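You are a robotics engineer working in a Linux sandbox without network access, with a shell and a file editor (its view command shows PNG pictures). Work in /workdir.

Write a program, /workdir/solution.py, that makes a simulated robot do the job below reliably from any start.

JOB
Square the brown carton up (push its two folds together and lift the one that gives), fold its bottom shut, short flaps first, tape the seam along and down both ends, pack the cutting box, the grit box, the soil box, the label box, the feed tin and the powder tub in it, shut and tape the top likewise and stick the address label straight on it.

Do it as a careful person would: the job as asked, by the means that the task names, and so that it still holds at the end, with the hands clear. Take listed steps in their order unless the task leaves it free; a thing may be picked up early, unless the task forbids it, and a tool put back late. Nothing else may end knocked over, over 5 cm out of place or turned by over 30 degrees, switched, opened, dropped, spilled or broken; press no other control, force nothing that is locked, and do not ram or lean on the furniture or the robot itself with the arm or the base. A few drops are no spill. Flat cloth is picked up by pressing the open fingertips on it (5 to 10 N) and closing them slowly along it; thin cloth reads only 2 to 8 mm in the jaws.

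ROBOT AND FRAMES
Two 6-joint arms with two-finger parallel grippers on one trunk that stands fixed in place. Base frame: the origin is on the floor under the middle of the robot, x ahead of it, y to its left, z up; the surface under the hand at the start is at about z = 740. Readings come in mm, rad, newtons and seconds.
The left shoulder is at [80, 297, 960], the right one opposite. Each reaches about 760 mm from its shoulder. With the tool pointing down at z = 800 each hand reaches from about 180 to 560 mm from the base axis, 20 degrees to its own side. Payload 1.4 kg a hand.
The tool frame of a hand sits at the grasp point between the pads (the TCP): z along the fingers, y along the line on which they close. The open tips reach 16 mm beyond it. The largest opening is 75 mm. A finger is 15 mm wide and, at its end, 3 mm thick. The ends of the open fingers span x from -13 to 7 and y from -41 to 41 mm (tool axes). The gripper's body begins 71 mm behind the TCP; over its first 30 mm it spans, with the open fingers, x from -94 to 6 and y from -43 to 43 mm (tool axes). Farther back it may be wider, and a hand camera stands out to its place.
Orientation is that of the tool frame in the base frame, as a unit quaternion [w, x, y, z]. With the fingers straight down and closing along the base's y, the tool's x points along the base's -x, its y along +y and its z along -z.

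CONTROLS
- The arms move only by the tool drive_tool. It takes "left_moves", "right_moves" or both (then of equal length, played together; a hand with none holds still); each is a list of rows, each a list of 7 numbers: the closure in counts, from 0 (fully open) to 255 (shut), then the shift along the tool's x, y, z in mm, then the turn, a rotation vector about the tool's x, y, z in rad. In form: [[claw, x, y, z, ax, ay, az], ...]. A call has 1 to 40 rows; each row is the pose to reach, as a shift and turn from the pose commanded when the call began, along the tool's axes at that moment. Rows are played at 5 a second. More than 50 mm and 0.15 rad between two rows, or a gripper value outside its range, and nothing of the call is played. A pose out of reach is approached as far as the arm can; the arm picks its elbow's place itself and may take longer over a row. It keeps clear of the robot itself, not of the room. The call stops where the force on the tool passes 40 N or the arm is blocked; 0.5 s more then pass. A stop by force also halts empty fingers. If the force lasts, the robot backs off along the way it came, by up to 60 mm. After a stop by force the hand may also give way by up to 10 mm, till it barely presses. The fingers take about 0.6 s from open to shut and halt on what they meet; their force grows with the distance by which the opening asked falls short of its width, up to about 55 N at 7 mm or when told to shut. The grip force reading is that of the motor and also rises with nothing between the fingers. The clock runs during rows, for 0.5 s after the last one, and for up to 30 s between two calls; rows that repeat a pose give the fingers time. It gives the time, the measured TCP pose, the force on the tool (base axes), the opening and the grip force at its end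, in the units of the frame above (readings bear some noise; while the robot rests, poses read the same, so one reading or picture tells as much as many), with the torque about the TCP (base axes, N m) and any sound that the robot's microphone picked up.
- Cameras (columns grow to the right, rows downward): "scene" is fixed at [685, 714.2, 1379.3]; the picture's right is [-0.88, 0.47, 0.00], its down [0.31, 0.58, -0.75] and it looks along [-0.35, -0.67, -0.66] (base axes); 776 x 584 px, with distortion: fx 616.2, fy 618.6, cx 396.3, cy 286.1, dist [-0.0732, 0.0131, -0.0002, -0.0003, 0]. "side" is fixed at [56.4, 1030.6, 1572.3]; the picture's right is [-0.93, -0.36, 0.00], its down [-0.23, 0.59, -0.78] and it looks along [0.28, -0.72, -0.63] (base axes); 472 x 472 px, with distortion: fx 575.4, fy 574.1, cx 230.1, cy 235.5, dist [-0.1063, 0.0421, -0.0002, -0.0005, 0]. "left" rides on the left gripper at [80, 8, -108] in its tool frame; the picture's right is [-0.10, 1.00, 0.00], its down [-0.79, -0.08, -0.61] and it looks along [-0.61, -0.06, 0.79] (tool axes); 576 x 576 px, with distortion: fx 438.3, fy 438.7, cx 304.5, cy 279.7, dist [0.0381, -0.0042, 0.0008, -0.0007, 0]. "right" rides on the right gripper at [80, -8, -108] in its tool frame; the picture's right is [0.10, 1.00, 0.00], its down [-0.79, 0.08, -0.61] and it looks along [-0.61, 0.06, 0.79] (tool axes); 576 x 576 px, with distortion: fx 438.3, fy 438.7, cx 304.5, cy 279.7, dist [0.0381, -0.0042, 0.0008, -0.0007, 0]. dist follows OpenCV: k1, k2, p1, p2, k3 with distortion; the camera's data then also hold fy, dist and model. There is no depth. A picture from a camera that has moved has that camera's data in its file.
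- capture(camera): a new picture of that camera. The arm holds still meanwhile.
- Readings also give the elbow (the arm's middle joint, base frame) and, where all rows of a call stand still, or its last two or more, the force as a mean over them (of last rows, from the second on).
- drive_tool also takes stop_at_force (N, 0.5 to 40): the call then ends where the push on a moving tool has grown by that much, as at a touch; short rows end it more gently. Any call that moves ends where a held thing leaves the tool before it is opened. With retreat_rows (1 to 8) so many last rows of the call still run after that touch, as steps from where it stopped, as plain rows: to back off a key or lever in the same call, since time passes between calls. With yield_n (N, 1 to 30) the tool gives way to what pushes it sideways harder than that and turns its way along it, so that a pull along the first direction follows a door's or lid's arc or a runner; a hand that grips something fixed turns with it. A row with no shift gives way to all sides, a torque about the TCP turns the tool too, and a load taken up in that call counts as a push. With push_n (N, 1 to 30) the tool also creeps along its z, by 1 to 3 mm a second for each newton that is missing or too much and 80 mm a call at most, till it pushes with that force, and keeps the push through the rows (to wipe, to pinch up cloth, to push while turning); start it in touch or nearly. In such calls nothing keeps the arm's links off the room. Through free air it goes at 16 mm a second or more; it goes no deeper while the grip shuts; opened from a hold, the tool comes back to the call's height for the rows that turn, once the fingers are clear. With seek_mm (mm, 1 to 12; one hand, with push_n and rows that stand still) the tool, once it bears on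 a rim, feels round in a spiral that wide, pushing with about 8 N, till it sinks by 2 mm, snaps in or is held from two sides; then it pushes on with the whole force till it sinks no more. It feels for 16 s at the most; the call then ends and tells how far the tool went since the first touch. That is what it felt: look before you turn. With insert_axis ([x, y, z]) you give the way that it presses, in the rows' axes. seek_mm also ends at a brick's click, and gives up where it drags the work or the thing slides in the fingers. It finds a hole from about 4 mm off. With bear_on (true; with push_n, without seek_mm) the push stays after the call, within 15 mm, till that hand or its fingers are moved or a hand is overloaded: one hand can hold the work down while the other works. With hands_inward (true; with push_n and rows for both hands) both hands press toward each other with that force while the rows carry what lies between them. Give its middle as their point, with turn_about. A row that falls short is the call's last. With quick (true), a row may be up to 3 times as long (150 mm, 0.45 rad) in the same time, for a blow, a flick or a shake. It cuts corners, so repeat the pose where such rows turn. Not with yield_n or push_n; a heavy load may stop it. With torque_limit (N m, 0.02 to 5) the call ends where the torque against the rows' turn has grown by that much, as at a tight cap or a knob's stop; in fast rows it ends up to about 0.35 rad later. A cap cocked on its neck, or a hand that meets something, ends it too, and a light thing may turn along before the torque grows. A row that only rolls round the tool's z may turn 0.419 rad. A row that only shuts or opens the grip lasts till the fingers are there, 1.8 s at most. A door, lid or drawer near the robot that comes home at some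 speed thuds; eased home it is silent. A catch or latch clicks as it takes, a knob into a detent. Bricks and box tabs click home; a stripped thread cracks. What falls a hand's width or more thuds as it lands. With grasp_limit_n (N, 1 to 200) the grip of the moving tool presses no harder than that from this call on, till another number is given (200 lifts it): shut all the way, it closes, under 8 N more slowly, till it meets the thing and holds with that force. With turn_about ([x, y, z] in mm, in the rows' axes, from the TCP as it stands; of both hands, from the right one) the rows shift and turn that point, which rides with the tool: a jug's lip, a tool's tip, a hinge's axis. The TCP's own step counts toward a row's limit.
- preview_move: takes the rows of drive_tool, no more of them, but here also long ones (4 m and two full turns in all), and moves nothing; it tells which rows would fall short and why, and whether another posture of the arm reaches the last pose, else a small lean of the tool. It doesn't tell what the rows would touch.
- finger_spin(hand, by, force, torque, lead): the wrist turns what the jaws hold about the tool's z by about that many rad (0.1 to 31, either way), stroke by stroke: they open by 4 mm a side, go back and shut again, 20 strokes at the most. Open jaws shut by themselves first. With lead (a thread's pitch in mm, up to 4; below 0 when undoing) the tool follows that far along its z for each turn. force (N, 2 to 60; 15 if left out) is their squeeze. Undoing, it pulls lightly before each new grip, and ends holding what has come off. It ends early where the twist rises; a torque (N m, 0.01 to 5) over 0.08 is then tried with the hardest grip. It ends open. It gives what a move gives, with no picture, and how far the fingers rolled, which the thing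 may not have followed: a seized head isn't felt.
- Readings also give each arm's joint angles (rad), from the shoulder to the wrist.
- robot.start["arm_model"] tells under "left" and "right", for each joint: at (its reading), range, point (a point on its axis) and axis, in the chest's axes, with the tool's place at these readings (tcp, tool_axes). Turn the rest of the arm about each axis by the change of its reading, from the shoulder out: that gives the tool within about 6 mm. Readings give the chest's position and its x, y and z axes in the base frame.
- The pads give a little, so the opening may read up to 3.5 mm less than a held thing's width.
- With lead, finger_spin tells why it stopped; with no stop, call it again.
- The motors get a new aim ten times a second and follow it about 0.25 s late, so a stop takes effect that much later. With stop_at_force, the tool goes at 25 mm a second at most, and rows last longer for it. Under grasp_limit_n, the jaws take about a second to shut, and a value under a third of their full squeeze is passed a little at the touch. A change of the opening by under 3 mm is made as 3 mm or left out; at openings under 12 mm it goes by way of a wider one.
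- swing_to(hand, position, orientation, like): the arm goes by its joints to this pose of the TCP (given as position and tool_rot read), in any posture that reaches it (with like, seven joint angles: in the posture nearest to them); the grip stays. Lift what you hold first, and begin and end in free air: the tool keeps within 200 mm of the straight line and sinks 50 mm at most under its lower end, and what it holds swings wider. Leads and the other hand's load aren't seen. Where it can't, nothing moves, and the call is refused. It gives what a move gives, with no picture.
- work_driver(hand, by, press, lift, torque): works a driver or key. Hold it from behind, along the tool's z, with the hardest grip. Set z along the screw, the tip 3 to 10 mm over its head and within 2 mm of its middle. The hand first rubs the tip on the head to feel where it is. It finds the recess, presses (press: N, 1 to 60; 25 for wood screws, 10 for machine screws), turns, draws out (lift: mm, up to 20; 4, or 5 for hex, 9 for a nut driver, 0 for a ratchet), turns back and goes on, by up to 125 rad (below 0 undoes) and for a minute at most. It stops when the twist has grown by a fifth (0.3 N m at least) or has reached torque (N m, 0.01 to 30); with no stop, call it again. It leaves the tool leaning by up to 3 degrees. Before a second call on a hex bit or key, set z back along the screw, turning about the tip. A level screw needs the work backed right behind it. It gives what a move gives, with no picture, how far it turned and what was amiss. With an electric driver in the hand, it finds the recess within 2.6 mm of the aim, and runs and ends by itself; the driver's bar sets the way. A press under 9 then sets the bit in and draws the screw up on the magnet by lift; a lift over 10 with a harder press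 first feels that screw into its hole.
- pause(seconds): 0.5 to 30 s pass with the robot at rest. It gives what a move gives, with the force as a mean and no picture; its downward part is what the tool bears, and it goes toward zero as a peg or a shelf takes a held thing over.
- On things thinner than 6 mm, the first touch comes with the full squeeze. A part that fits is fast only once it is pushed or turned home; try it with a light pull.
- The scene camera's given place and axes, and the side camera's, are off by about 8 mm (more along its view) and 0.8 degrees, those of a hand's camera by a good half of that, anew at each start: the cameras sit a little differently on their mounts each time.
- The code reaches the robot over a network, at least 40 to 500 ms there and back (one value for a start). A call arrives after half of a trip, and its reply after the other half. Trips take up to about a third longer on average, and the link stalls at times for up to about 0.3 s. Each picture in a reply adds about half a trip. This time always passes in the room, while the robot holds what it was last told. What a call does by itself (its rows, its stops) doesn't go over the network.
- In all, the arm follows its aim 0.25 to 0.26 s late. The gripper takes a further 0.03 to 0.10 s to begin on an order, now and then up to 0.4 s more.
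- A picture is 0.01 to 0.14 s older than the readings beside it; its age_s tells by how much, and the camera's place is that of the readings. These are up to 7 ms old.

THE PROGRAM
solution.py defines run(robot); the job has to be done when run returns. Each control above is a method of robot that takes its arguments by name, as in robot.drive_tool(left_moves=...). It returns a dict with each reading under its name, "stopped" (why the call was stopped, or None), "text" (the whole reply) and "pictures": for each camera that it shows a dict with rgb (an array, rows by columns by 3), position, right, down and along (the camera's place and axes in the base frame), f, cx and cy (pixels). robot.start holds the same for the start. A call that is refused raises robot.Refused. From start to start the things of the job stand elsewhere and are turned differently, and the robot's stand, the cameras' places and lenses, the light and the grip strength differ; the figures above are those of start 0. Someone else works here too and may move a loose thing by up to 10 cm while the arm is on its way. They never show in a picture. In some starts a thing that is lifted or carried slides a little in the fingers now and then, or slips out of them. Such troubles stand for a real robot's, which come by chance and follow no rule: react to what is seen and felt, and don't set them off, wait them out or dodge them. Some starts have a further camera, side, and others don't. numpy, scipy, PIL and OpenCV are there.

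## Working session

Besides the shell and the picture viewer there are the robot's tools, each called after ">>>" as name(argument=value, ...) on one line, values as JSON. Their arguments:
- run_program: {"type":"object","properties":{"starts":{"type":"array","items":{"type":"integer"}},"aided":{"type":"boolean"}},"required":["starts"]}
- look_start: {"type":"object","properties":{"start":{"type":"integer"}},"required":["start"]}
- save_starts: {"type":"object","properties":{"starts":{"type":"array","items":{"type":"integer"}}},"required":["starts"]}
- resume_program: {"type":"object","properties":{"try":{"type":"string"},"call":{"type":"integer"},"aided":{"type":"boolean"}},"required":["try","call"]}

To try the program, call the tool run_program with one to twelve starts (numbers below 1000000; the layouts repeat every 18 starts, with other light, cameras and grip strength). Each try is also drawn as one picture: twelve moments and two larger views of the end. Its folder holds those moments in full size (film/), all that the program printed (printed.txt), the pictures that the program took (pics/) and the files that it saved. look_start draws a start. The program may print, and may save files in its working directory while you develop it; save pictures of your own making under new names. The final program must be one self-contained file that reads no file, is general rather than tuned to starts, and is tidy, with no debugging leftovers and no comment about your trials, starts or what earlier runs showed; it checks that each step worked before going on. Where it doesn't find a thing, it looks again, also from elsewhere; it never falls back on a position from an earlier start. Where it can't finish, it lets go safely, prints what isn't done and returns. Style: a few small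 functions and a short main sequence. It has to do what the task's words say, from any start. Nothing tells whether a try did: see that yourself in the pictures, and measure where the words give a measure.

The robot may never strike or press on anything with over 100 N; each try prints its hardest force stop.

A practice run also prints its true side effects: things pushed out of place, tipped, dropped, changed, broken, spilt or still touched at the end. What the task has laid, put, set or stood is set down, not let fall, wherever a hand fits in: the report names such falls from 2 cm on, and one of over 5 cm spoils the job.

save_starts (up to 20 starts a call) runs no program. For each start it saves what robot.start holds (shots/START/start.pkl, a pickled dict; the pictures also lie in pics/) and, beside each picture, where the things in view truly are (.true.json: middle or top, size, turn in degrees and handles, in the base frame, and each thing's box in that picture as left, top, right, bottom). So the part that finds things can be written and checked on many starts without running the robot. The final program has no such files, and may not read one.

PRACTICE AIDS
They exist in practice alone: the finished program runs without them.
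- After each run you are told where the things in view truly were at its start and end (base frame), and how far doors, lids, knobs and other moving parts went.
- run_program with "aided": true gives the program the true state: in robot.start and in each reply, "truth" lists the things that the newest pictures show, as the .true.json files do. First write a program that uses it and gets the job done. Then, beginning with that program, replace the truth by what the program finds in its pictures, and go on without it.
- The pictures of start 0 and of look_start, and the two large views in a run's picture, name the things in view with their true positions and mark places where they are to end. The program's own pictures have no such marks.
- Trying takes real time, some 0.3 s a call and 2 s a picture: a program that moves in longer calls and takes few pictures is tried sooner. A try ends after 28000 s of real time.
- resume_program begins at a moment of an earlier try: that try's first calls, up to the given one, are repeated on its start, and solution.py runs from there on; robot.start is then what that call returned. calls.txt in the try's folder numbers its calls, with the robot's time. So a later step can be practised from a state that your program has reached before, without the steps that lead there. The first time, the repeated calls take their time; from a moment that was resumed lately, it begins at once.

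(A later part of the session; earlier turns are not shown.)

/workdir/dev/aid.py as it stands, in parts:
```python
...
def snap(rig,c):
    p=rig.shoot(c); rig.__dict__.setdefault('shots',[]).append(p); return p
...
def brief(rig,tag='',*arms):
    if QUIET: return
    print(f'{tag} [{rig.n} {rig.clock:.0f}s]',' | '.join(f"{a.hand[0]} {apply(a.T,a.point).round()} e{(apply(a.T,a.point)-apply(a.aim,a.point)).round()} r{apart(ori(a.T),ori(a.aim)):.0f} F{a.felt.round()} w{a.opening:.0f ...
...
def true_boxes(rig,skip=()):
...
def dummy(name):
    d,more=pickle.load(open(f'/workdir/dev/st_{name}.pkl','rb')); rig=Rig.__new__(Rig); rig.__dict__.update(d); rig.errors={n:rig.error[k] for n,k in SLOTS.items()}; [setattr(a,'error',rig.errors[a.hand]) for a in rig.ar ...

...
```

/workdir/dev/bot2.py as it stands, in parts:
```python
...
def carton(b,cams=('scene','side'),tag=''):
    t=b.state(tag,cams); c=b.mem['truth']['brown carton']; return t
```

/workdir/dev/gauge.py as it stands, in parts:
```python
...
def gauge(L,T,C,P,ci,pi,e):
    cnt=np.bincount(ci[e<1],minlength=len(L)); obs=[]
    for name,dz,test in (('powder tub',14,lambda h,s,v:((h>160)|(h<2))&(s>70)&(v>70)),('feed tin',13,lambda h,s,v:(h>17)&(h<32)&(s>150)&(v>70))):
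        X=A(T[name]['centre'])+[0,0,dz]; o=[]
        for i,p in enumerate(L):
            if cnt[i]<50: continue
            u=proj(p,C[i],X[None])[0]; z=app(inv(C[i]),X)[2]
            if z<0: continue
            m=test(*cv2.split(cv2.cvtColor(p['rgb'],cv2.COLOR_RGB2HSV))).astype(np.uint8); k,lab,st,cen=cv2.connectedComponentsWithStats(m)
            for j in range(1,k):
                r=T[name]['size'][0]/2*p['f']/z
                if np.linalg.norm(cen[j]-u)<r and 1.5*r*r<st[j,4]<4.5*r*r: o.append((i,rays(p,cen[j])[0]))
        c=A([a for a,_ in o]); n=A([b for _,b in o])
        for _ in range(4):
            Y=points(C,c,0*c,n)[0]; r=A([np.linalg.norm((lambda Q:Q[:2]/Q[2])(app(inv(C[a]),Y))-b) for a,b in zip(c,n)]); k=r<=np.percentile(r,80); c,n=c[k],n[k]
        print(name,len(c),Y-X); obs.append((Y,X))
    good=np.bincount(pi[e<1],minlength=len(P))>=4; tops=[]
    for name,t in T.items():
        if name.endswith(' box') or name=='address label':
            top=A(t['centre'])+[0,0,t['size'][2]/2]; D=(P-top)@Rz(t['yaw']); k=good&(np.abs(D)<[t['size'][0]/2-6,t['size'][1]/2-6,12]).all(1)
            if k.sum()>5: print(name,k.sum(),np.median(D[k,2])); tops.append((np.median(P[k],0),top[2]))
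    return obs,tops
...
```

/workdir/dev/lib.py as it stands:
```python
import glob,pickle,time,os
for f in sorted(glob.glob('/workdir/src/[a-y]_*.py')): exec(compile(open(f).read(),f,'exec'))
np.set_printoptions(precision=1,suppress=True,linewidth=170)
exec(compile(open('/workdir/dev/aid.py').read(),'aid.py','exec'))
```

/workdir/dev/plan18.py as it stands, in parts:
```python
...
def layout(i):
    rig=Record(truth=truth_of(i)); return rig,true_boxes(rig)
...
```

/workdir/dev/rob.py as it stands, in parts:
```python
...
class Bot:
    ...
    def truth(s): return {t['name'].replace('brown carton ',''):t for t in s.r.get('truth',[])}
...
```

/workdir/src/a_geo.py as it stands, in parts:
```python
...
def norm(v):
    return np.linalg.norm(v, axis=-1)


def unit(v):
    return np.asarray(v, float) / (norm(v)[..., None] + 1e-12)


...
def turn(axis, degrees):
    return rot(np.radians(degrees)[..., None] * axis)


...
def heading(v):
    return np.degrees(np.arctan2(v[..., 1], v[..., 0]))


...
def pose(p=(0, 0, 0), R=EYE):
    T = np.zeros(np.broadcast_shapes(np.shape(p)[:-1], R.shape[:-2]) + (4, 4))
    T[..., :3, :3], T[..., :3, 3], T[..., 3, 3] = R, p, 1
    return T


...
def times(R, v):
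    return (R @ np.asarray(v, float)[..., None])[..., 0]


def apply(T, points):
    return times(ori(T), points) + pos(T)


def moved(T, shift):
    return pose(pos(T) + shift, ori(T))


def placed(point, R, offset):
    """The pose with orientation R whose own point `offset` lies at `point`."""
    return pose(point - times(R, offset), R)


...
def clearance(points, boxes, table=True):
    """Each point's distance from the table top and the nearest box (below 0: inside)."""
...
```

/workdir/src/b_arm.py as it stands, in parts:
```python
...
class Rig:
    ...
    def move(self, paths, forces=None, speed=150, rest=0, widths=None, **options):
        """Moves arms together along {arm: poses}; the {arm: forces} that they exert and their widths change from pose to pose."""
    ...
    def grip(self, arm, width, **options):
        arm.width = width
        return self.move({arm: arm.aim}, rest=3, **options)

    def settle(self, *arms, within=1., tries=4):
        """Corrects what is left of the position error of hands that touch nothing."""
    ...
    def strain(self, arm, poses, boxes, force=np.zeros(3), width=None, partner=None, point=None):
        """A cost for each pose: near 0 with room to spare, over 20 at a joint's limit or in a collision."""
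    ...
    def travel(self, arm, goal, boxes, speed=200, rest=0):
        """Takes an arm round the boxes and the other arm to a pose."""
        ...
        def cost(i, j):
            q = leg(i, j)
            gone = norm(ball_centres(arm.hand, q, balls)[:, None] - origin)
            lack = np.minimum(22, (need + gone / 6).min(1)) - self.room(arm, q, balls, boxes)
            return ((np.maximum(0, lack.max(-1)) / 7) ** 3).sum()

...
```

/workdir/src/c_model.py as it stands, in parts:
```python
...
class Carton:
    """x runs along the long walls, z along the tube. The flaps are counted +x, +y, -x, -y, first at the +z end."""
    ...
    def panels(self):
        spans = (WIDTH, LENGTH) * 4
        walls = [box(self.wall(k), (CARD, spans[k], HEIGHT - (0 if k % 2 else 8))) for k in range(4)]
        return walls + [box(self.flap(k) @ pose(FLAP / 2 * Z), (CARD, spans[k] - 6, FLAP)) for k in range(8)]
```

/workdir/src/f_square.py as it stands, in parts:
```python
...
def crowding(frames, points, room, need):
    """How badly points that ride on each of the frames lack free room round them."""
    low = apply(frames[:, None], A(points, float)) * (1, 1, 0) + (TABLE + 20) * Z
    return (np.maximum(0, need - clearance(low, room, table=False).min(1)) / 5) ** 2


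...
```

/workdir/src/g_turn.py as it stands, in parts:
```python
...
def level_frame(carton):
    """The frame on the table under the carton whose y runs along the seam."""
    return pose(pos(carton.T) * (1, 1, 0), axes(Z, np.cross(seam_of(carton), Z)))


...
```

```bash
cd /workdir; cat dev/log*.txt | cut -c1-220
```

```text
tape 095126_0 replays 0
  short 0.4 [(-37, 45, 105), (-84, 11, 116)]
  short 2.0 [(87, 53, -115), (92, 31, -98)]
  short 0.8 [(-37, 45, 105), (-64, 23, 110)]
  short 1.1 [(87, 53, -115), (92, 31, -98)]
held 2 [226 310s] at [393. -77. 792.] x [ 77. -64.  -0.] z [  -0.    0. -100.] corner 90 [ 98.  90.  97.  91. 118.   0. 127.   0.]
  rest [229 313s] at [393. -77. 792.] x [ 77. -64.  -0.] z [  -0.    0. -100.] corner 90 [98. 90. 97. 91. 67.  0. 72.  1.]
held 10 [233 327s] at [393. -77. 792.] x [ 77. -64.  -0.] z [  -0.   -0. -100.] corner 90 [ 98.  90.  97.  91. 120.   0. 133.   1.]
  rest [236 330s] at [393. -77. 792.] x [ 77. -64.  -0.] z [  -0.    0. -100.] corner 90 [98. 90. 97. 91. 72.  0. 81.  1.]
held 30 [240 363s] at [393. -77. 792.] x [ 77. -64.   0.] z [   0.   -0. -100.] corner 90 [ 98.  90.  97.  91. 122.   0. 134.   1.]
  rest [243 366s] at [393. -77. 792.] x [ 77. -64.   0.] z [  -0.   -0. -100.] corner 90 [98. 90. 97. 91. 74.  0. 82.  1.]
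held 30 [247 400s] at [393. -77. 792.] x [ 77. -64.   0.] z [  -0.   -0. -100.] corner 90 [ 98.  90.  97.  91. 123.   0. 136.   1.]
  rest [250 402s] at [393. -77. 792.] x [ 77. -64.  -0.] z [  -0.    0. -100.] corner 90 [98. 90. 97. 91. 74.  0. 82.  1.]
held 60 [255 467s] at [392. -77. 792.] x [ 77. -64.  -0.] z [  -0.   -0. -100.] corner 90 [ 98.  90.  97.  91. 124.   0. 135.   1.]
  rest [258 469s] at [393. -77. 792.] x [ 77. -64.  -0.] z [  -0.    0. -100.] corner 90 [98. 90. 97. 91. 75.  0. 82.  1.]
  later [261 500s] at [393. -77. 792.] x [ 77. -64.  -0.] z [  -0.    0. -100.] corner 90 [98. 90. 97. 91. 75.  0. 82.  1.]
```

```bash
cd /workdir/dev; cat > ../src/j_pack.py <<'E'


# ---------------------------------------------------------------- packing

# In the order of packing: size, and place in the carton (away from the robot, along the seam).
GOODS = {'feed tin': ((51, 51, 38), (48, -70)), 'soil box': ((90, 54, 40), (-48, -62)), 'powder tub': ((43, 43, 40), (52, -12)),
         'label box': ((90, 34, 24), (-4, 42)), 'cutting box': ((105, 44, 40), (-53, 50)), 'grit box': ((85, 52, 38), (49, 64))}
BEYOND = A([0, 0, 60.])


def spins(item):
    """The turns that leave an item as it is."""
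    return pose(R=turn(Z, np.arange(0, 360, 20 if item.half[0] == item.half[1] else 180)))


def grips(item):
    """Hand poses in an item's frame, and how ill each suits."""
    length, width, height = item.half
    ways = A(list(itertools.product(range(-40, 61, 10), np.unique(A([-1, -.5, 0, .5, 1]) * (length - 14) * (length > width)))))
    points = ways[:, 1:] * X + max(height - 12, 5) * Z
    return placed(points, turn(Y, ways[:, 0]) @ DOWN, (-1, 0, 7)), norm(ways / (50, 40)) ** 2


def reach_costs(rig, arm, poses, boxes, width):
    return rig.strain(arm, poses.reshape(-1, 4, 4), boxes, width=width, partner=False, point=BEYOND).reshape(poses.shape[:-2])


def table_holds(rig, arm, item, frames, room):
    """For an item at each of the frames and each grip: the best hand pose and its cost."""
    poses = (frames[:, None] @ spins(item))[:, None] @ grips(item)[0][:, None]
    costs = np.maximum(*[reach_costs(rig, arm, moved(poses, lift * Z), room, open_for(item)) for lift in (0, 55)])
    return np.take_along_axis(poses, costs.argmin(2)[..., None, None, None], 2)[:, :, 0], costs.min(2)


def open_for(item):
    return min(75, 2 * item.half[1] + 24)


def packing_paths(rig, arm, item, carton, boxes):
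    """For each grip the best way down between the flaps to the item's place, and its cost."""
    (across, along), (_, width, height), frame = GOODS[item.name][1], item.half, level_frame(carton)
    side, rolls, (holds, dislike) = np.sign(across), A([0, 9, 18]), grips(item)
    edge = (across - side * width, along, TABLE + 9)
    rests = frame @ placed(A(edge), turn(Y, -side * rolls), (-side * width, 0, -height)) @ pose(R=turn(Z, 90))
    finals = (rests[:, None] @ spins(item)).reshape(-1, 4, 4) @ holds[:, None]
    costs = reach_costs(rig, arm, finals, boxes, 2 * width + 8) + np.repeat(rolls / 18, len(spins(item)))
    picks = np.argsort(costs, axis=1)[:, :2]
    finals, costs = np.take_along_axis(finals, picks[..., None, None], 1), np.take_along_axis(costs, picks, 1)
    lifts, shifts, leans = A([(220, 1, 1), (145, 1, .6), (75, 1, .2), (30, 0, 0), (0, 0, 0)]).T[..., None]
    outward = np.cross(unit(pos(frame) - (60, 300 * arm.side, 0)), Z)
    paths = A([pose(pos(finals)[:, :, None] + lifts * Z + shifts * times(ori(frame), (-.4 * across, shift, 0)),
                    rot(np.radians(lean * leans) * outward) @ ori(finals)[:, :, None]) for shift in (-20, 0, 20) for lean in (0, 25)])
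    paths = np.moveaxis(paths, 0, 1).reshape(len(holds), -1, 5, 4, 4)
    costs = np.tile(costs, 6) + reach_costs(rig, arm, paths[:, :, :3], boxes, 2 * width + 8).max(2) + np.repeat([0, .3] * 3, 2)
    return paths[np.arange(len(holds)), costs.argmin(1)], costs.min(1) + dislike


def plan_transfer(rig, item, carton, room):
    """An arm, its pose at the item and its path into the carton, or else to a place from where the item can be packed."""
    boxes, options, inward = room + carton.panels(), [], {}
    takes = {arm: table_holds(rig, arm, item, item.T[None], boxes) for arm in rig.arms}
    for arm, (poses, costs) in takes.items():
        paths, inward[arm] = packing_paths(rig, arm, item, carton, boxes)
        k = (costs[0] + inward[arm]).argmin()
        options.append(Record(cost=costs[0, k] + inward[arm][k], arm=arm, at=poses[0, k], path=paths[k], packs=True, k=k))
    if min(o.cost for o in options) > 9:
        spots = A(list(itertools.product(range(230, 531, 50), range(-100, 351, 50), (0,) if len(spins(item)) > 2 else (0, 45, 90, 135))), float)
        frames = pose(spots * (1, 1, 0) + (TABLE + item.half[2]) * Z, turn(Z, spots[:, 2]))
        frames = frames[clearance(pos(frames), boxes, table=False) > item.half[0] + 25]
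        frames = frames[np.argsort(norm(pos(frames) - pos(carton.T)))[:400 // len(spins(item)) // 3]]
        puts = {arm: table_holds(rig, arm, item, frames, boxes) for arm in rig.arms}
        onward = np.min([(puts[arm][1] + inward[arm]).min(1) for arm in rig.arms], axis=0)
        for arm, (poses, costs) in takes.items():
            total = costs + puts[arm][1] + onward[:, None] + grips(item)[1] + 3
            i, k = np.unravel_index(total.argmin(), total.shape)
            path = moved(puts[arm][0][i, k], A([[55], [1]]) * Z)
            options.append(Record(cost=total[i, k], arm=arm, at=poses[0, k], path=path, packs=False, k=k))
    return min(options, key=lambda o: o.cost)


def packed_box(item, carton):
    across, along = GOODS[item.name][1]
    return box(level_frame(carton) @ pose((across, along, TABLE + 8 + item.half[2]), turn(Z, 90)), 2 * item.half)


def transfer(rig, item, plan, boxes):
    """Takes an item and sets it down at the end of the plan's path."""
    arm, (length, width, height) = plan.arm, item.half
    arm.width, arm.point = open_for(item), np.zeros(3)
    rig.travel(arm, moved(plan.at, 55 * Z), boxes + [item])
    rig.move({arm: moved(plan.at, 28 * Z)}, speed=80)
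    rig.settle(arm, within=1.5, tries=2)
    rig.move({arm: plan.at}, speed=50)
    rig.grip(arm, 0); brief(rig, 'gripped', arm)  # DEV
    arm.load = [(*apply(inv(plan.at) @ item.T, x * (length - width) * X), np.hypot(width, height)) for x in (-1, 0, 1)]
    rig.move({arm: moved(plan.at, 55 * Z)}, speed=100)
    rig.travel(arm, plan.path[0], boxes, speed=170)
    rig.settle(arm, within=2, tries=2); brief(rig, 'above', arm)  # DEV
    rig.move({arm: plan.path[1:-1]}, speed=90) if plan.packs else None
    rig.move({arm: plan.path[-1]}, speed=40, rest=1); brief(rig, 'down', arm); snap(rig, 'scene')  # DEV
    arm.load = []
    rig.grip(arm, 2 * width + 8)
    rig.move({arm: plan.path[-2::-1]}, speed=90)
E
cat >> aid.py <<'E'
def true_item(rig,name):
    t=rig.truth[name]; b=box(pose(t['centre'],turn(Z,float(t['yaw']))),GOODS[name][0]); b.name=name; return b
E
cat > t9.py <<'E'
from plan18 import *
import sys
rig,m=dummy('open'); rig.error[:]=0
for i in map(int,sys.argv[1:]):
    r,room=layout(i); fixed=true_boxes(r,tuple(GOODS)); items={n:true_item(r,n) for n in GOODS}
    spots=A(list(itertools.product(range(330,451,10),range(-200,21,10),(120,128))),float); frames=pose(spots*(1,1,0),turn(Z,spots[:,2]-90))
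    outline=[(a,b,0) for a in np.linspace(-90,90,9) for b in np.linspace(-125,125,11) if abs(a)==90 or abs(b)==125]
    p=frames[(norm((spots-(350,-20,124))/(30,50,20))**2+crowding(frames,outline,room,55)/3).argmin()]
    c=Carton(p@pose((0,0,792.),turn(Z,-90.)@turn(X,180.)),flaps=[90]*4+[0]*4); t=time.time(); out=''
    for n in GOODS:
        it=items.pop(n)
        for tries in range(2):
            pl=plan_transfer(rig,it,c,fixed+list(items.values())); g=grips(it)[0][pl.k]
            out+=f" {n[:4]}:{pl.arm.hand[0]}{pl.cost:.0f}/{np.degrees(np.arcsin(g[0,2])):.0f}{'' if pl.packs else '>'}"
            if pl.packs: break
            it.T=pl.path[-1]@inv(pl.at)@it.T
        fixed.append(packed_box(it,c))
    print(i,pos(p)[:2],round(heading(p[:3,1])),out,f'{time.time()-t:.1f}s',flush=True)
E
OMP_NUM_THREADS=1 python3 t9.py 0 1 2 3 4 5 6 7 8 > /tmp/a.txt & OMP_NUM_THREADS=1 python3 t9.py 9 10 11 12 13 14 15 16 17 > /tmp/b.txt; wait; cat /tmp/a.txt /tmp/b.txt
```

```text
0 [350. -20.] 120  feed:l6/40 soil:l4/20 powd:l4/10 labe:l7/10 cutt:l26/0 grit:l11/0> grit:r8/40 1.4s
1 [350. -20.] 120  feed:l6/40 soil:l4/20 powd:l7/30> powd:l4/10 labe:l7/10 cutt:l27/20 grit:l11/0> grit:r8/40 1.6s
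2 [350. -30.] 120  feed:l6/40 soil:l4/20 powd:l4/10 labe:l7/10 cutt:l26/0 grit:l11/0> grit:r8/40 1.4s
3 [350. -30.] 120  feed:l6/40 soil:l4/20 powd:l4/10 labe:l7/10 cutt:l26/0 grit:l11/10> grit:r8/40 1.5s
4 [340. -40.] 128  feed:l66/40 soil:l7/40 powd:l8/20 labe:l7/10 cutt:l26/20 grit:l11/0> grit:r8/40 1.5s
5 [340. -40.] 128  feed:r5/40 soil:l4/20 powd:l3/10 labe:l7/10 cutt:l26/20 grit:l11/0> grit:r8/40 1.5s
6 [350. -20.] 120  feed:l6/40 soil:l4/20 powd:l4/10 labe:l7/10 cutt:l26/0 grit:l11/-20> grit:r8/40 1.4s
7 [360. -30.] 120  feed:l6/40 soil:l4/20 powd:l4/10 labe:r8/20 cutt:l26/0 grit:l11/0> grit:r8/40 1.5s
8 [340. -30.] 128  feed:l6/40 soil:l4/20 powd:l8/20 labe:l7/10 cutt:l26/20 grit:r8/40 0.9s
9 [350. -20.] 120  feed:l6/40 soil:l4/20 powd:l101/-40> powd:l4/10 labe:l10/40> labe:r7/20 cutt:l26/0 grit:l11/0> grit:r8/40 2.1s
10 [ 350. -170.] 120  feed:l6/40 soil:l5/30 powd:l67/40> powd:r3/0 labe:l8/10 cutt:l24/0 grit:r9/0 1.1s
11 [350. -90.] 120  feed:l6/40 soil:l4/20 powd:r12/40> powd:l3/10 labe:r12/20 cutt:l24/0 grit:l11/-10> grit:r8/40 2.0s
12 [360. -60.] 120  feed:l6/40 soil:l4/20 powd:l8/20 labe:r9/20 cutt:l25/0 grit:l11/0> grit:r8/40 1.5s
13 [ 330. -180.] 128  feed:l6/40 soil:l127/-10> soil:l5/30 powd:l75/40> powd:r3/0 labe:l11/10 cutt:l24/0 grit:r11/40 2.6s
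14 [ 360. -120.] 120  feed:l6/40 soil:l4/20 powd:l4/10 labe:l8/10 cutt:l25/0 grit:r9/10 1.3s
15 [ 340. -140.] 120  feed:r5/40 soil:l4/20 powd:r4/0 labe:l10/10 cutt:l28/-20> cutt:l24/0 grit:l12/-20> grit:r9/0 2.4s
16 [350. -20.] 120  feed:l6/40 soil:l9/-40> soil:l4/20 powd:r10/40> powd:l4/10 labe:l10/0> labe:r5/20 cutt:l26/0 grit:l11/0> grit:r8/40 2.5s
17 [350. -20.] 120  feed:l6/40 soil:l4/20 powd:l4/10 labe:l7/10 cutt:l26/0 grit:r8/40 1.0s
```

```bash
cd /workdir; wc -l src/*.py dev/*.py; cat src/a_geo.py
```

```text
   212 src/a_geo.py
   278 src/b_arm.py
    37 src/c_model.py
   200 src/d_calib.py
   195 src/f_square.py
   108 src/g_turn.py
   109 src/h_shut.py
   100 src/i_tape.py
   103 src/j_pack.py
   101 dev/aid.py
    73 dev/ba.py
    97 dev/bot2.py
    48 dev/calib.py
    20 dev/exp.py
    28 dev/fit1.py
    28 dev/fit2.py
    17 dev/fl.py
    13 dev/fr.py
    15 dev/fr2.py
    27 dev/gauge.py
    42 dev/kin.py
    16 dev/lay.py
     4 dev/lib.py
    22 dev/plan18.py
    89 dev/rob.py
     7 dev/sh.py
    33 dev/survey.py
    25 dev/t1.py
    18 dev/t2.py
     6 dev/t3.py
    23 dev/t4.py
    18 dev/t5.py
     6 dev/t6.py
    16 dev/t7.py
    15 dev/t8.py
    18 dev/t9.py
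    51 dev/tape.py
    16 dev/tcal.py
    15 dev/truecam.py
  2249 total
"""Makes up a flat carton, packs it, tapes it and labels it. Lengths are mm, forces N, frames 4x4 matrices."""
import heapq
import itertools
import re
from types import SimpleNamespace as Record

import cv2
import numpy as np
from scipy import ndimage, optimize, sparse
from scipy.spatial.transform import Rotation

A = np.array
X, Y, Z = EYE = np.eye(3)
TABLE = 740.


class Failed(Exception):
    """A step that did not work and cannot be made good."""


# ---------------------------------------------------------------- geometry

def norm(v):
    return np.linalg.norm(v, axis=-1)


def unit(v):
    return np.asarray(v, float) / (norm(v)[..., None] + 1e-12)


def sin(degrees):
    return np.sin(np.radians(degrees))


def cos(degrees):
    return np.cos(np.radians(degrees))


def skew(v):
    return np.cross(EYE, np.asarray(v, float)[..., None, :])


def rot(vector):
    angle, K = norm(vector)[..., None, None], skew(unit(vector))
    return EYE + np.sin(angle) * K + (1 - np.cos(angle)) * K @ K


def rotvec(R):
    return Rotation.from_matrix(R.reshape(-1, 3, 3)).as_rotvec().reshape(R.shape[:-1])


def turn(axis, degrees):
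    return rot(np.radians(degrees)[..., None] * axis)


def angle(a, b):
    """Degrees between two directions."""
    return np.degrees(np.arccos(np.clip((unit(a) * unit(b)).sum(-1), -1, 1)))


def apart(R, S):
    """Degrees between two orientations."""
    return np.degrees(np.arccos(np.clip(((R * S).sum((-1, -2)) - 1) / 2, -1, 1)))


def heading(v):
    return np.degrees(np.arctan2(v[..., 1], v[..., 0]))


def axes(z, x):
    """The orientation with this z axis whose x axis is nearest to x."""
    y = unit(np.cross(z, x))
    return np.stack(np.broadcast_arrays(np.cross(y, unit(z)), y, unit(z)), -1)


def pose(p=(0, 0, 0), R=EYE):
    T = np.zeros(np.broadcast_shapes(np.shape(p)[:-1], R.shape[:-2]) + (4, 4))
    T[..., :3, :3], T[..., :3, 3], T[..., 3, 3] = R, p, 1
    return T


def pos(T):
    return T[..., :3, 3]


def ori(T):
    return T[..., :3, :3]


inv = np.linalg.inv


def times(R, v):
    return (R @ np.asarray(v, float)[..., None])[..., 0]


def apply(T, points):
    return times(ori(T), points) + pos(T)


def moved(T, shift):
    return pose(pos(T) + shift, ori(T))


def placed(point, R, offset):
    """The pose with orientation R whose own point `offset` lies at `point`."""
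    return pose(point - times(R, offset), R)


def between(T, U, part, offset=(0, 0, 0)):
    """Poses on the way from T to U on which their point `offset` goes straight."""
    part = np.asarray(part, float)[..., None]
    R = ori(T) @ rot(part * rotvec(ori(T).swapaxes(-1, -2) @ ori(U)))
    return placed((1 - part) * apply(T, offset) + part * apply(U, offset), R, offset)


def box(T, size):
    return Record(T=T, half=A(size, float) / 2)


# ---------------------------------------------------------------- the arms' build

HANDS = ('left', 'right')
SIDE = {'left': 1, 'right': -1}
DOWN = axes(-Z, -X)
FORWARD = axes(X, -Z)
TIP = A([-1., 0, 16])
JOINTS = ((Z, (60, 0, 960)), (Y, (20, 0, 0)), (Y, (0, 0, 264)), (Y, (245, 0, 60)), (Z, (74, 0, 0)), (X, (0, 0, 0)))
LOW = A([-2.5, -1.536, .3, -1.536, -1.536, -2.059])
HIGH = A([2.5, 2.059, 3.054, 1.536, 1.536, 2.059])
STIFFNESS = A([80, 80, 80, 10, 10, 10.])                  # of the motors, N m / rad
FLEX = np.radians([.05, .05, .03, .35, 1.4, .6])          # behind the motors, rad / N m
GIVE = FLEX / 2                                           # the same under a load on the tool
FRICTION = np.radians([.27, .57, .55, .45, .48, .39])     # how far a joint trails its command
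MASSES = ((1, (0, 0, 132), 1.4), (2, (122, 0, 55), 1.), (3, (40, 0, 20), .45), (4, (0, 0, 0), .4), (5, (70, 0, 0), .7))


def links(hand, q):
    """The frames of the six links and of the tool."""
    T, frames = pose(300 * SIDE[hand] * Y), []
    for (axis, offset), a in zip(JOINTS, np.moveaxis(q - [0, 0, np.pi / 2, 0, 0, 0], -1, 0)):
        T = T @ pose(offset, rot(a[..., None] * axis))
        frames.append(T)
    return frames + [T @ pose((166.3, 0, -44), FORWARD)]


def joints(hand, T):
    """The joint angles for a tool pose, and their least margin to a limit (below 0: out of reach)."""
    x, y, z = np.moveaxis(apply(T, (-44, 0, -166.3)) - (60, 300 * SIDE[hand], 960), -1, 0)
    swivel = np.arctan2(y, x)
    R = rot(-swivel[..., None] * Z) @ ori(T) @ FORWARD.T
    pitch = np.arctan2(-R[..., 2, 0], R[..., 0, 0])
    out, up, fore = np.hypot(x, y) - 20 - 74 * np.cos(pitch), z + 74 * np.sin(pitch), np.hypot(245, 60)
    bend = np.arccos(np.clip((out ** 2 + up ** 2 - 264 ** 2 - fore ** 2) / (2 * 264 * fore), -1, 1))
    shoulder = np.arctan2(out, up) - np.arctan2(fore * np.sin(bend), 264 + fore * np.cos(bend))
    elbow = bend + np.arctan2(60, 245)
    q = np.stack([swivel, shoulder, elbow, (pitch - shoulder - elbow + 1.5 * np.pi) % (2 * np.pi) - np.pi,
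                  np.arcsin(np.clip(R[..., 1, 0], -1, 1)), np.arctan2(-R[..., 1, 2], R[..., 1, 1])], -1)
    return q, np.minimum(np.minimum(q - LOW, HIGH - q).min(-1), (264 + fore - np.hypot(out, up)) / 100)


def torques(frames, point, force):
    """The joint torques (N m) of a force that acts at a point."""
    return np.stack([(times(ori(T), axis) * np.cross(point - pos(T), force)).sum(-1) / 1000
                     for T, (axis, _) in zip(frames, JOINTS)], -1)


def sag(frames):
    """How far the joints bend under the arm's own weight."""
    return FLEX * sum(torques(frames, apply(frames[k], centre), -9.81 * mass * Z) * (np.arange(6) <= k)
                      for k, centre, mass in MASSES)


def hull(hand, width):
    """Balls that outline an arm, as rows of link, x, y, z and radius."""
    balls = [(1, 0, 0, z, 42) for z in (130, 200, 264)] + [(2, x, 0, 60, 38) for x in (60, 120, 180, 245)]
    balls += [(3, 40, 0, 45, 35), (3, 74, 0, 58, 38), (4, 0, 0, 0, 34), (4, 45, 0, 0, 34),
              (6, 80, 8 * SIDE[hand], -108, 21), (6, 45, 0, -116, 9), (6, 15, 0, -120, 9)]
    balls += [(6, x, y, -80, 10) for x in (-84, -58, -30, -4) for y in (-33, 0, 33)]
    balls += [(6, x, side * (width / 2 + 22), -66, 9) for x in (-85, -58, -30, -3) for side in (-1, 1)]
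    for z, back, thick in ((14.5, -8, 3), (0, -17, 6), (-20, -30, 9), (-35, -48, 15), (-52, -75, 24)):
        balls += [(6, x, side * (width + thick) / 2, z, thick / 2) for side in (-1, 1)
                  for x in np.linspace(back + thick / 2, 6 - thick / 2, 2 if z > -10 else 3)]
    return A(balls, float)


def ball_centres(hand, q, balls):
    frames = np.stack(links(hand, q), -3)
    return apply(frames[..., balls[:, 0].astype(int), :, :], balls[:, 1:4])


def clearance(points, boxes, table=True):
    """Each point's distance from the table top and the nearest box (below 0: inside)."""
    flat = points.reshape(-1, 3).astype(np.float32)
    least = flat[:, 2] - np.float32(TABLE if table else 0)
    for b in boxes:
        d = np.abs(ori(b.T).T.astype(np.float32) @ (flat - pos(b.T).astype(np.float32)).T) - b.half[:, None].astype(np.float32)
        least = np.minimum(least, np.sqrt((np.maximum(d, 0) ** 2).sum(0)) + np.minimum(d.max(0), 0))
    return least.reshape(points.shape[:-1])


def spread_orientations():
    k = np.arange(260)
    z = times(turn(Z, 137.508 * k), np.stack([np.sqrt(1 - (k / 130 - .996) ** 2), 0 * k, k / 130 - .996], -1))
    z = z[(z[:, 2] < .2) & (z[:, 0] > -.45)]
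    return (axes(z, X + Z + .01 * Y)[:, None] @ turn(Z, np.arange(0, 360, 18))).reshape(-1, 3, 3)


ORIENTATIONS = spread_orientations()
PLATFORM = box(pose((0, 0, 890)), (300, 860, 60))

COLUMNS = [box(pose((60, y, 950)), (90, 90, 70)) for y in (-300, 300)]
```

```bash
cd /workdir; cat src/b_arm.py src/c_model.py
```

```text
# ---------------------------------------------------------------- moving the arms

class Arm:
    """One arm: where it truly is, where it is meant to be, and the command that puts it there."""

    def __init__(self, hand, error):
        self.hand, self.side = hand, SIDE[hand]
        self.error = error              # joint zeros, place of the foot, seat of the camera
        self.width, self.force = 75., np.zeros(3)
        self.point = TIP                # where the force acts, in the tool's frame
        self.load = []                  # balls round what is held
        self.weight, self.centre = 0., TIP
        self.sense, self.trim = np.zeros(6), np.zeros(6)

    def take(self, reply):
        w, x, y, z = reply[self.hand + '_tool_rot']
        self.read = pose(reply[self.hand + '_position'], Rotation.from_quat([x, y, z, w]).as_matrix())
        self.opening, self.felt = reply[self.hand + '_width'], A(reply[self.hand + '_ft_force'])

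    @property
    def bent(self):
        q = joints(self.hand, self.read)[0]
        frames = links(self.hand, q)
        return q + sag(frames) - GIVE * self.torque(frames, self.force, self.point)

    def torque(self, frames, force, point):
        return torques(frames, apply(frames[-1], point), force) + torques(frames, apply(frames[-1], self.centre), self.weight * Z)

    @property
    def T(self):
        return moved(links(self.hand, self.bent + self.error[:6])[-1], self.error[6:9])

    def angles(self, T, force=np.zeros(3), point=None):
        """The readings that belong to a true pose, the lead that makes a force there, and the margin to the limits."""
        T = moved(T, -self.error[6:9])
        q, margin = joints(self.hand, T)
        frames = links(self.hand, q)
        torque = self.torque(frames, force, self.point if point is None else point)
        q = q - self.error[:6] - sag(frames) + GIVE * torque
        lead = torque / STIFFNESS
        return q, lead, np.minimum(np.minimum(q + lead - LOW, HIGH - q - lead).min(-1), np.maximum(margin, 0) * 3 + margin)

    def balls(self, width=None):
        return np.vstack([hull(self.hand, self.width if width is None else width)] + [(6, *b) for b in self.load])

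    def forget(self):
        """After a stop the robot takes the measured pose for its command."""
        self.raw, self.aim = self.read, self.T
        self.force, self.sense, self.trim = np.zeros(3), np.zeros(6), np.zeros(6)

    def commands(self, path, forces):
        """Joint commands along a path that make up for the joints' errors, friction and softness."""
        q, lead, _ = self.angles(path, forces)
        last, rows = self.angles(self.aim, self.force)[0], []
        for now, push in zip(q, lead):
            step, last = now - last, now
            self.trim = self.trim * np.exp(-np.abs(step) / np.where(step * self.trim < 0, .003, .1))
            self.sense = np.clip(self.sense + step / .003, -1, 1)
            rows.append(now + push + FRICTION * self.sense + self.trim)
        return np.clip(rows, LOW + .01, HIGH - .01)


class Rig:
    """The robot, moved by true poses and by the forces that the hands are to exert."""

    def __init__(self, robot):
        self.robot, self.error = robot, np.zeros(42)
        self.errors = {name: self.error[slot] for name, slot in SLOTS.items()}
        self.fixed = [name for name in robot.start['pictures'] if name not in HANDS]
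        self.arms = [Arm(hand, self.errors[hand]) for hand in HANDS]
        self.left, self.right = self.arms
        self.take(robot.start)
        for arm in self.arms:
            self.zero(arm)

    def take(self, reply):
        self.clock = reply.get('clock', getattr(self, 'clock', 0))
        for arm in self.arms:
            if arm.hand + '_position' in reply:
                arm.take(reply)

    def call(self, name, **arguments):
        reply = getattr(self.robot, name)(**arguments)
        self.take(reply)
        return reply

    def other(self, arm):
        return self.right if arm is self.left else self.left

    def shoot(self, name):
        return Shot(self, name, self.call('capture', camera=name)['pictures'][name])

    def wait(self, seconds):
        self.call('pause', seconds=float(np.clip(seconds, .5, 30)))

    def zero(self, arm):
        """Makes the robot's command known by setting it to the pose that is read."""
        T = arm.read
        x, y, z, w = Rotation.from_matrix(ori(T)).as_quat()
        try:
            self.call('swing_to', hand=arm.hand, position=pos(T).tolist(), orientation=[w, x, y, z])
            arm.unsure = False
        except self.robot.Refused:
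            arm.unsure = True
        arm.forget()
        arm.raw = T

    def send(self, commands, widths=None, **options):
        """Plays joint commands {arm: rows}, with more rows where the steps are long. Tells why it stopped, if it did."""
        poses = {arm: np.concatenate([[arm.raw], links(arm.hand, q)[-1]]) for arm, q in commands.items()}
        steps = np.max([np.maximum(norm(np.diff(pos(T), axis=0)) / 46, apart(ori(T[1:]), ori(T[:-1])) / 8)
                        for T in poses.values()], axis=0)
        index, part = A([(i, (k + 1) / n) for i, n in enumerate(np.floor(steps).astype(int) + 1) for k in range(n)]).T
        for first in range(0, len(index), 40):
            i, moves, ends = index[first:first + 40].astype(int), {}, {}
            for arm, T in poses.items():
                rows = between(T[i], T[i + 1], part[first:first + 40])
                ends[arm], rows = rows[-1], inv(arm.raw) @ rows
                width = widths[arm][i] if widths else np.full(len(i), arm.width)
                moves[arm.hand + '_moves'] = np.c_[np.clip(255 * (1 - width / 75), 0, 255), pos(rows), rotvec(ori(rows))].tolist()
            reply = self.call('drive_tool', **moves, **options)
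            for arm in poses:
                arm.raw = ends[arm]
            if reply['stopped']:
                return self.after_stop(reply, commands, widths, i)
            if 'out of reach' in reply['text']:
                for arm in poses:
                    self.zero(arm)
                return 'out of reach'

    def after_stop(self, reply, commands, widths, index):
        """A stop slackens both arms: renews the push of one that stood still, and goes on if nothing was amiss."""
        for arm in self.arms:
            arm.raw = arm.read
        row = re.search(r'stopped in row (\d+)', reply['text'])
        rest = slice(index[int(row[1]) - 1 if row else -1], None)
        still = {arm: arm.commands(A([arm.aim] * 2), arm.force) for arm in self.arms if arm not in commands and arm.force.any()}
        harmless = 'left the tool' in reply['text'] and not any(arm.load for arm in commands)
        if not harmless:
            for arm in commands:
                arm.forget()
        if still:
            self.send(still)
        if harmless:
            return self.send({arm: q[rest] for arm, q in commands.items()}, widths and {arm: w[rest] for arm, w in widths.items()})
        return reply['stopped']

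    def move(self, paths, forces=None, speed=150, rest=0, widths=None, **options):
        """Moves arms together along {arm: poses}; the {arm: forces} that they exert and their widths change from pose to pose."""
        keys, states = {}, {}
        for arm, path in zip(paths, np.broadcast_arrays(*[np.reshape(path, (-1, 4, 4)) for path in paths.values()])):
            keys[arm] = np.concatenate([[arm.aim], path])
            states[arm] = np.tile(np.r_[arm.force, arm.width], (len(keys[arm]), 1))
            states[arm][1:, :3], states[arm][1:, 3] = (forces or {}).get(arm, arm.force), (widths or {}).get(arm, arm.width)
        spans = np.max([np.max([norm(np.diff(apply(T, arm.point), axis=0)) / speed,
                                apart(ori(T[1:]), ori(T[:-1])) / min(38, 12 + speed / 5),
                                norm(np.diff(states[arm], axis=0) / (12, 12, 12, 25))], axis=0) for arm, T in keys.items()], axis=0)
        clock = np.r_[0, np.cumsum(spans + 1e-6)]
        count = int(np.ceil(clock[-1] * 5))
        u = np.interp(np.arange(1, count + rest + 1) / count * clock[-1], clock, np.arange(len(clock)))
        i = np.minimum(u.astype(int), len(spans) - 1)
        commands, openings = {}, {}
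        for arm, T in keys.items():
            state = states[arm][i] + (u - i)[:, None] * (states[arm][i + 1] - states[arm][i])
            commands[arm], openings[arm] = arm.commands(between(T[i], T[i + 1], u - i, arm.point), state[:, :3]), state[:, 3]
            arm.aim, arm.force, arm.width = T[-1], state[-1, :3], state[-1, 3]
        return self.send(commands, openings, **options)

    def grip(self, arm, width, **options):
        arm.width = width
        return self.move({arm: arm.aim}, rest=3, **options)

    def settle(self, *arms, within=1., tries=4):
        """Corrects what is left of the position error of hands that touch nothing."""
        for _ in range(tries):
            commands = {}
            for arm in arms:
                if max(norm(apply(arm.T, arm.point) - apply(arm.aim, arm.point)), 2 * apart(ori(arm.T), ori(arm.aim))) > within:
                    now = joints(arm.hand, arm.read)[0]
                    want, lead, _ = arm.angles(arm.aim, arm.force)
                    short, lag = want - now, joints(arm.hand, arm.raw)[0] - now - lead
                    way = np.sign(short)
                    lag = np.where(np.abs(short) > .0008, way * np.maximum(way * lag, .75 * FRICTION), lag - short)
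                    arm.sense = np.clip(lag / FRICTION, -1, 1)
                    arm.trim = np.clip(lag - FRICTION * arm.sense, -.04, .04)
                    commands[arm] = arm.commands(A([arm.aim] * 2), arm.force)
            if not commands or self.send(commands):
                return

    def room(self, arm, q, balls, boxes, partner=None):
        """The free distance round each ball of an arm: to the boxes, and to the other arm at a pose (False: leave it out)."""
        centres = ball_centres(arm.hand, q, balls)
        room = clearance(centres, [PLATFORM, *COLUMNS] + boxes)
        local = apply(inv(links(arm.hand, q)[1])[..., None, :, :], centres)
        own = norm(local - np.clip(local[..., 2:], 0, 264) * Z) - 45
        room = np.where(balls[:, 0] > 3, np.minimum(room, own), room)
        if partner is not False:
            other = self.other(arm)
            theirs = other.balls()
            theirs = theirs[theirs[:, 4] > 4]
            points = ball_centres(other.hand, joints(other.hand, other.aim if partner is None else partner)[0], theirs)
            squares = (centres ** 2).sum(-1)[..., None] - 2 * centres @ points.T + (points ** 2).sum(-1)
            bulk = theirs[:, 4] + 8 + 10 * (theirs[:, 0] < 4) + 10 * (balls[:, :1] < 4)
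            room = np.minimum(room, (np.sqrt(np.abs(squares)) - bulk).min(-1))
        return room - balls[:, 4]

    def strain(self, arm, poses, boxes, force=np.zeros(3), width=None, partner=None, point=None):
        """A cost for each pose: near 0 with room to spare, over 20 at a joint's limit or in a collision."""
        point = arm.point if point is None else point
        q, _, margin = arm.angles(poses, force, point)
        cost = (np.maximum(0, .22 - margin) / .09) ** 2 + 50 * (margin < .02)
        balls = arm.balls(width)
        reach = np.where(balls[:, 0] < 6, 200, np.hypot(balls[:, 1] - point[0], balls[:, 3] - point[2]))
        balls, need, fit = balls[reach > 22], np.minimum(20, reach[reach > 22] / 5), margin > 0
        if fit.any():
            room = (self.room(arm, q[fit] + arm.error[:6], balls, boxes, partner) / need).min(-1)
            cost[fit] += 8 * np.maximum(0, 1 - room) ** 2 + 12 * (room < 0)
        return cost

    def travel(self, arm, goal, boxes, speed=200, rest=0):
        """Takes an arm round the boxes and the other arm to a pose."""
        ends = A([arm.aim, goal])
        lifts = [moved(ends, lift * Z - back * ends[:, :3, 2]) for lift, back in ((0, 60), (70, 0), (140, 0), (130, 80), (240, 0))]
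        spots = [pose((x, y * arm.side, z), turn(Y, -50) @ DOWN) for x in (330, 450) for y in (150, 380) for z in (1000, 1150)]
        nodes, margin = joints(arm.hand, np.concatenate([ends, *lifts, spots]))
        nodes = np.vstack([np.clip(nodes[:2], LOW, HIGH), nodes[2:][margin[2:] > .05]])
        balls = arm.balls()
        need = np.minimum(22, self.room(arm, nodes[:2], balls, boxes) - 1)
        origin = ball_centres(arm.hand, nodes[:2], balls)

        def leg(i, j):
            size = np.abs(nodes[i] - nodes[j]).max()
            return np.linspace(nodes[i], nodes[j], int(size / .04) + 2)

        def cost(i, j):
            q = leg(i, j)
            gone = norm(ball_centres(arm.hand, q, balls)[:, None] - origin)
            lack = np.minimum(22, (need + gone / 6).min(1)) - self.room(arm, q, balls, boxes)
            return ((np.maximum(0, lack.max(-1)) / 7) ** 3).sum()

        queue, done = [(0, True, (0,))], set()
        while True:
            total, checked, route = heapq.heappop(queue)
            if route[-1] in done:
                continue
            if not checked:
                heapq.heappush(queue, (total + cost(*route[-2:]), True, route))
            elif route[-1] == 1:
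                break
            else:
                done.add(route[-1])
                for j in set(range(len(nodes))) - done:
                    heapq.heappush(queue, (total + .1 + norm((nodes[j] - nodes[route[-1]]) * [1, 1, 1, .6, .6, .3]), False, route + (j,)))
        path = links(arm.hand, np.vstack([leg(i, j)[1:] for i, j in zip(route, route[1:])]))[-1]
        path[-1] = goal
        stopped = self.move({arm: path}, speed=speed, rest=rest)
        if arm.unsure:
            self.zero(arm)
            stopped = self.move({arm: goal})
        return stopped


def smoothest(orientations, costs, stiffness=1.):
    """Picks one orientation for each stage so that their costs and the turns between them are least."""
    keep = [np.argsort(c)[:500] for c in costs]
    options = [np.broadcast_to(orientations, (len(costs),) + orientations.shape[-3:][-3:])[i][k] for i, k in enumerate(keep)]
    total, back = costs[0][keep[0]], []
    for before, now, c, k in zip(options, options[1:], costs[1:], keep[1:]):
        turns = 3 - now.reshape(-1, 9) @ before.reshape(-1, 9).T
        ways = total + 15 * stiffness * turns
        back.append(ways.argmin(1))
        total = ways.min(1) + c[k]
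    picks = [total.argmin()]
    for b in back[::-1]:
        picks.insert(0, b[picks[0]])
    return A([o[i] for o, i in zip(options, picks)]), max(c[k[i]] for c, k, i in zip(costs, keep, picks))


# ---------------------------------------------------------------- the carton's build

LENGTH, WIDTH, HEIGHT, FLAP, CARD = 240., 170., 101., 86., 3.5


class Carton:
    """x runs along the long walls, z along the tube. The flaps are counted +x, +y, -x, -y, first at the +z end."""

    def __init__(self, T, corner=90., flaps=(0,) * 8):
        self.T, self.corner, self.flaps = T, corner, A(flaps, float)

    def but(self, **changes):
        return Carton(**{**vars(self), **changes})

    def folded(self, angles):
        flaps = self.flaps.copy()
        flaps[list(angles)] = list(angles.values())
        return self.but(flaps=flaps)

    def wall(self, k):
        """A wall's frame: at its middle, x outward, z along the tube."""
        across = A([cos(self.corner), sin(self.corner), 0])
        middle, out = (WIDTH / 2 * across, Y) if k % 2 else (LENGTH / 2 * X, np.cross(across, Z))
        sign = 1 if k % 4 < 2 else -1
        return self.T @ pose(sign * (middle + CARD / 2 * out), axes(Z, sign * out))

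    def flap(self, k, bend=None):
        """A flap's frame: at the middle of its crease, x outward, z toward its free edge."""
        end = pose(R=turn(X, 180. * (k > 3))) @ pose((0, 0, HEIGHT / 2 - (0 if k % 2 else 4)))
        return self.wall(k) @ end @ pose(R=turn(Y, -(self.flaps[k] if bend is None else bend)))

    def panels(self):
        spans = (WIDTH, LENGTH) * 4
        walls = [box(self.wall(k), (CARD, spans[k], HEIGHT - (0 if k % 2 else 8))) for k in range(4)]
        return walls + [box(self.flap(k) @ pose(FLAP / 2 * Z), (CARD, spans[k] - 6, FLAP)) for k in range(8)]
```

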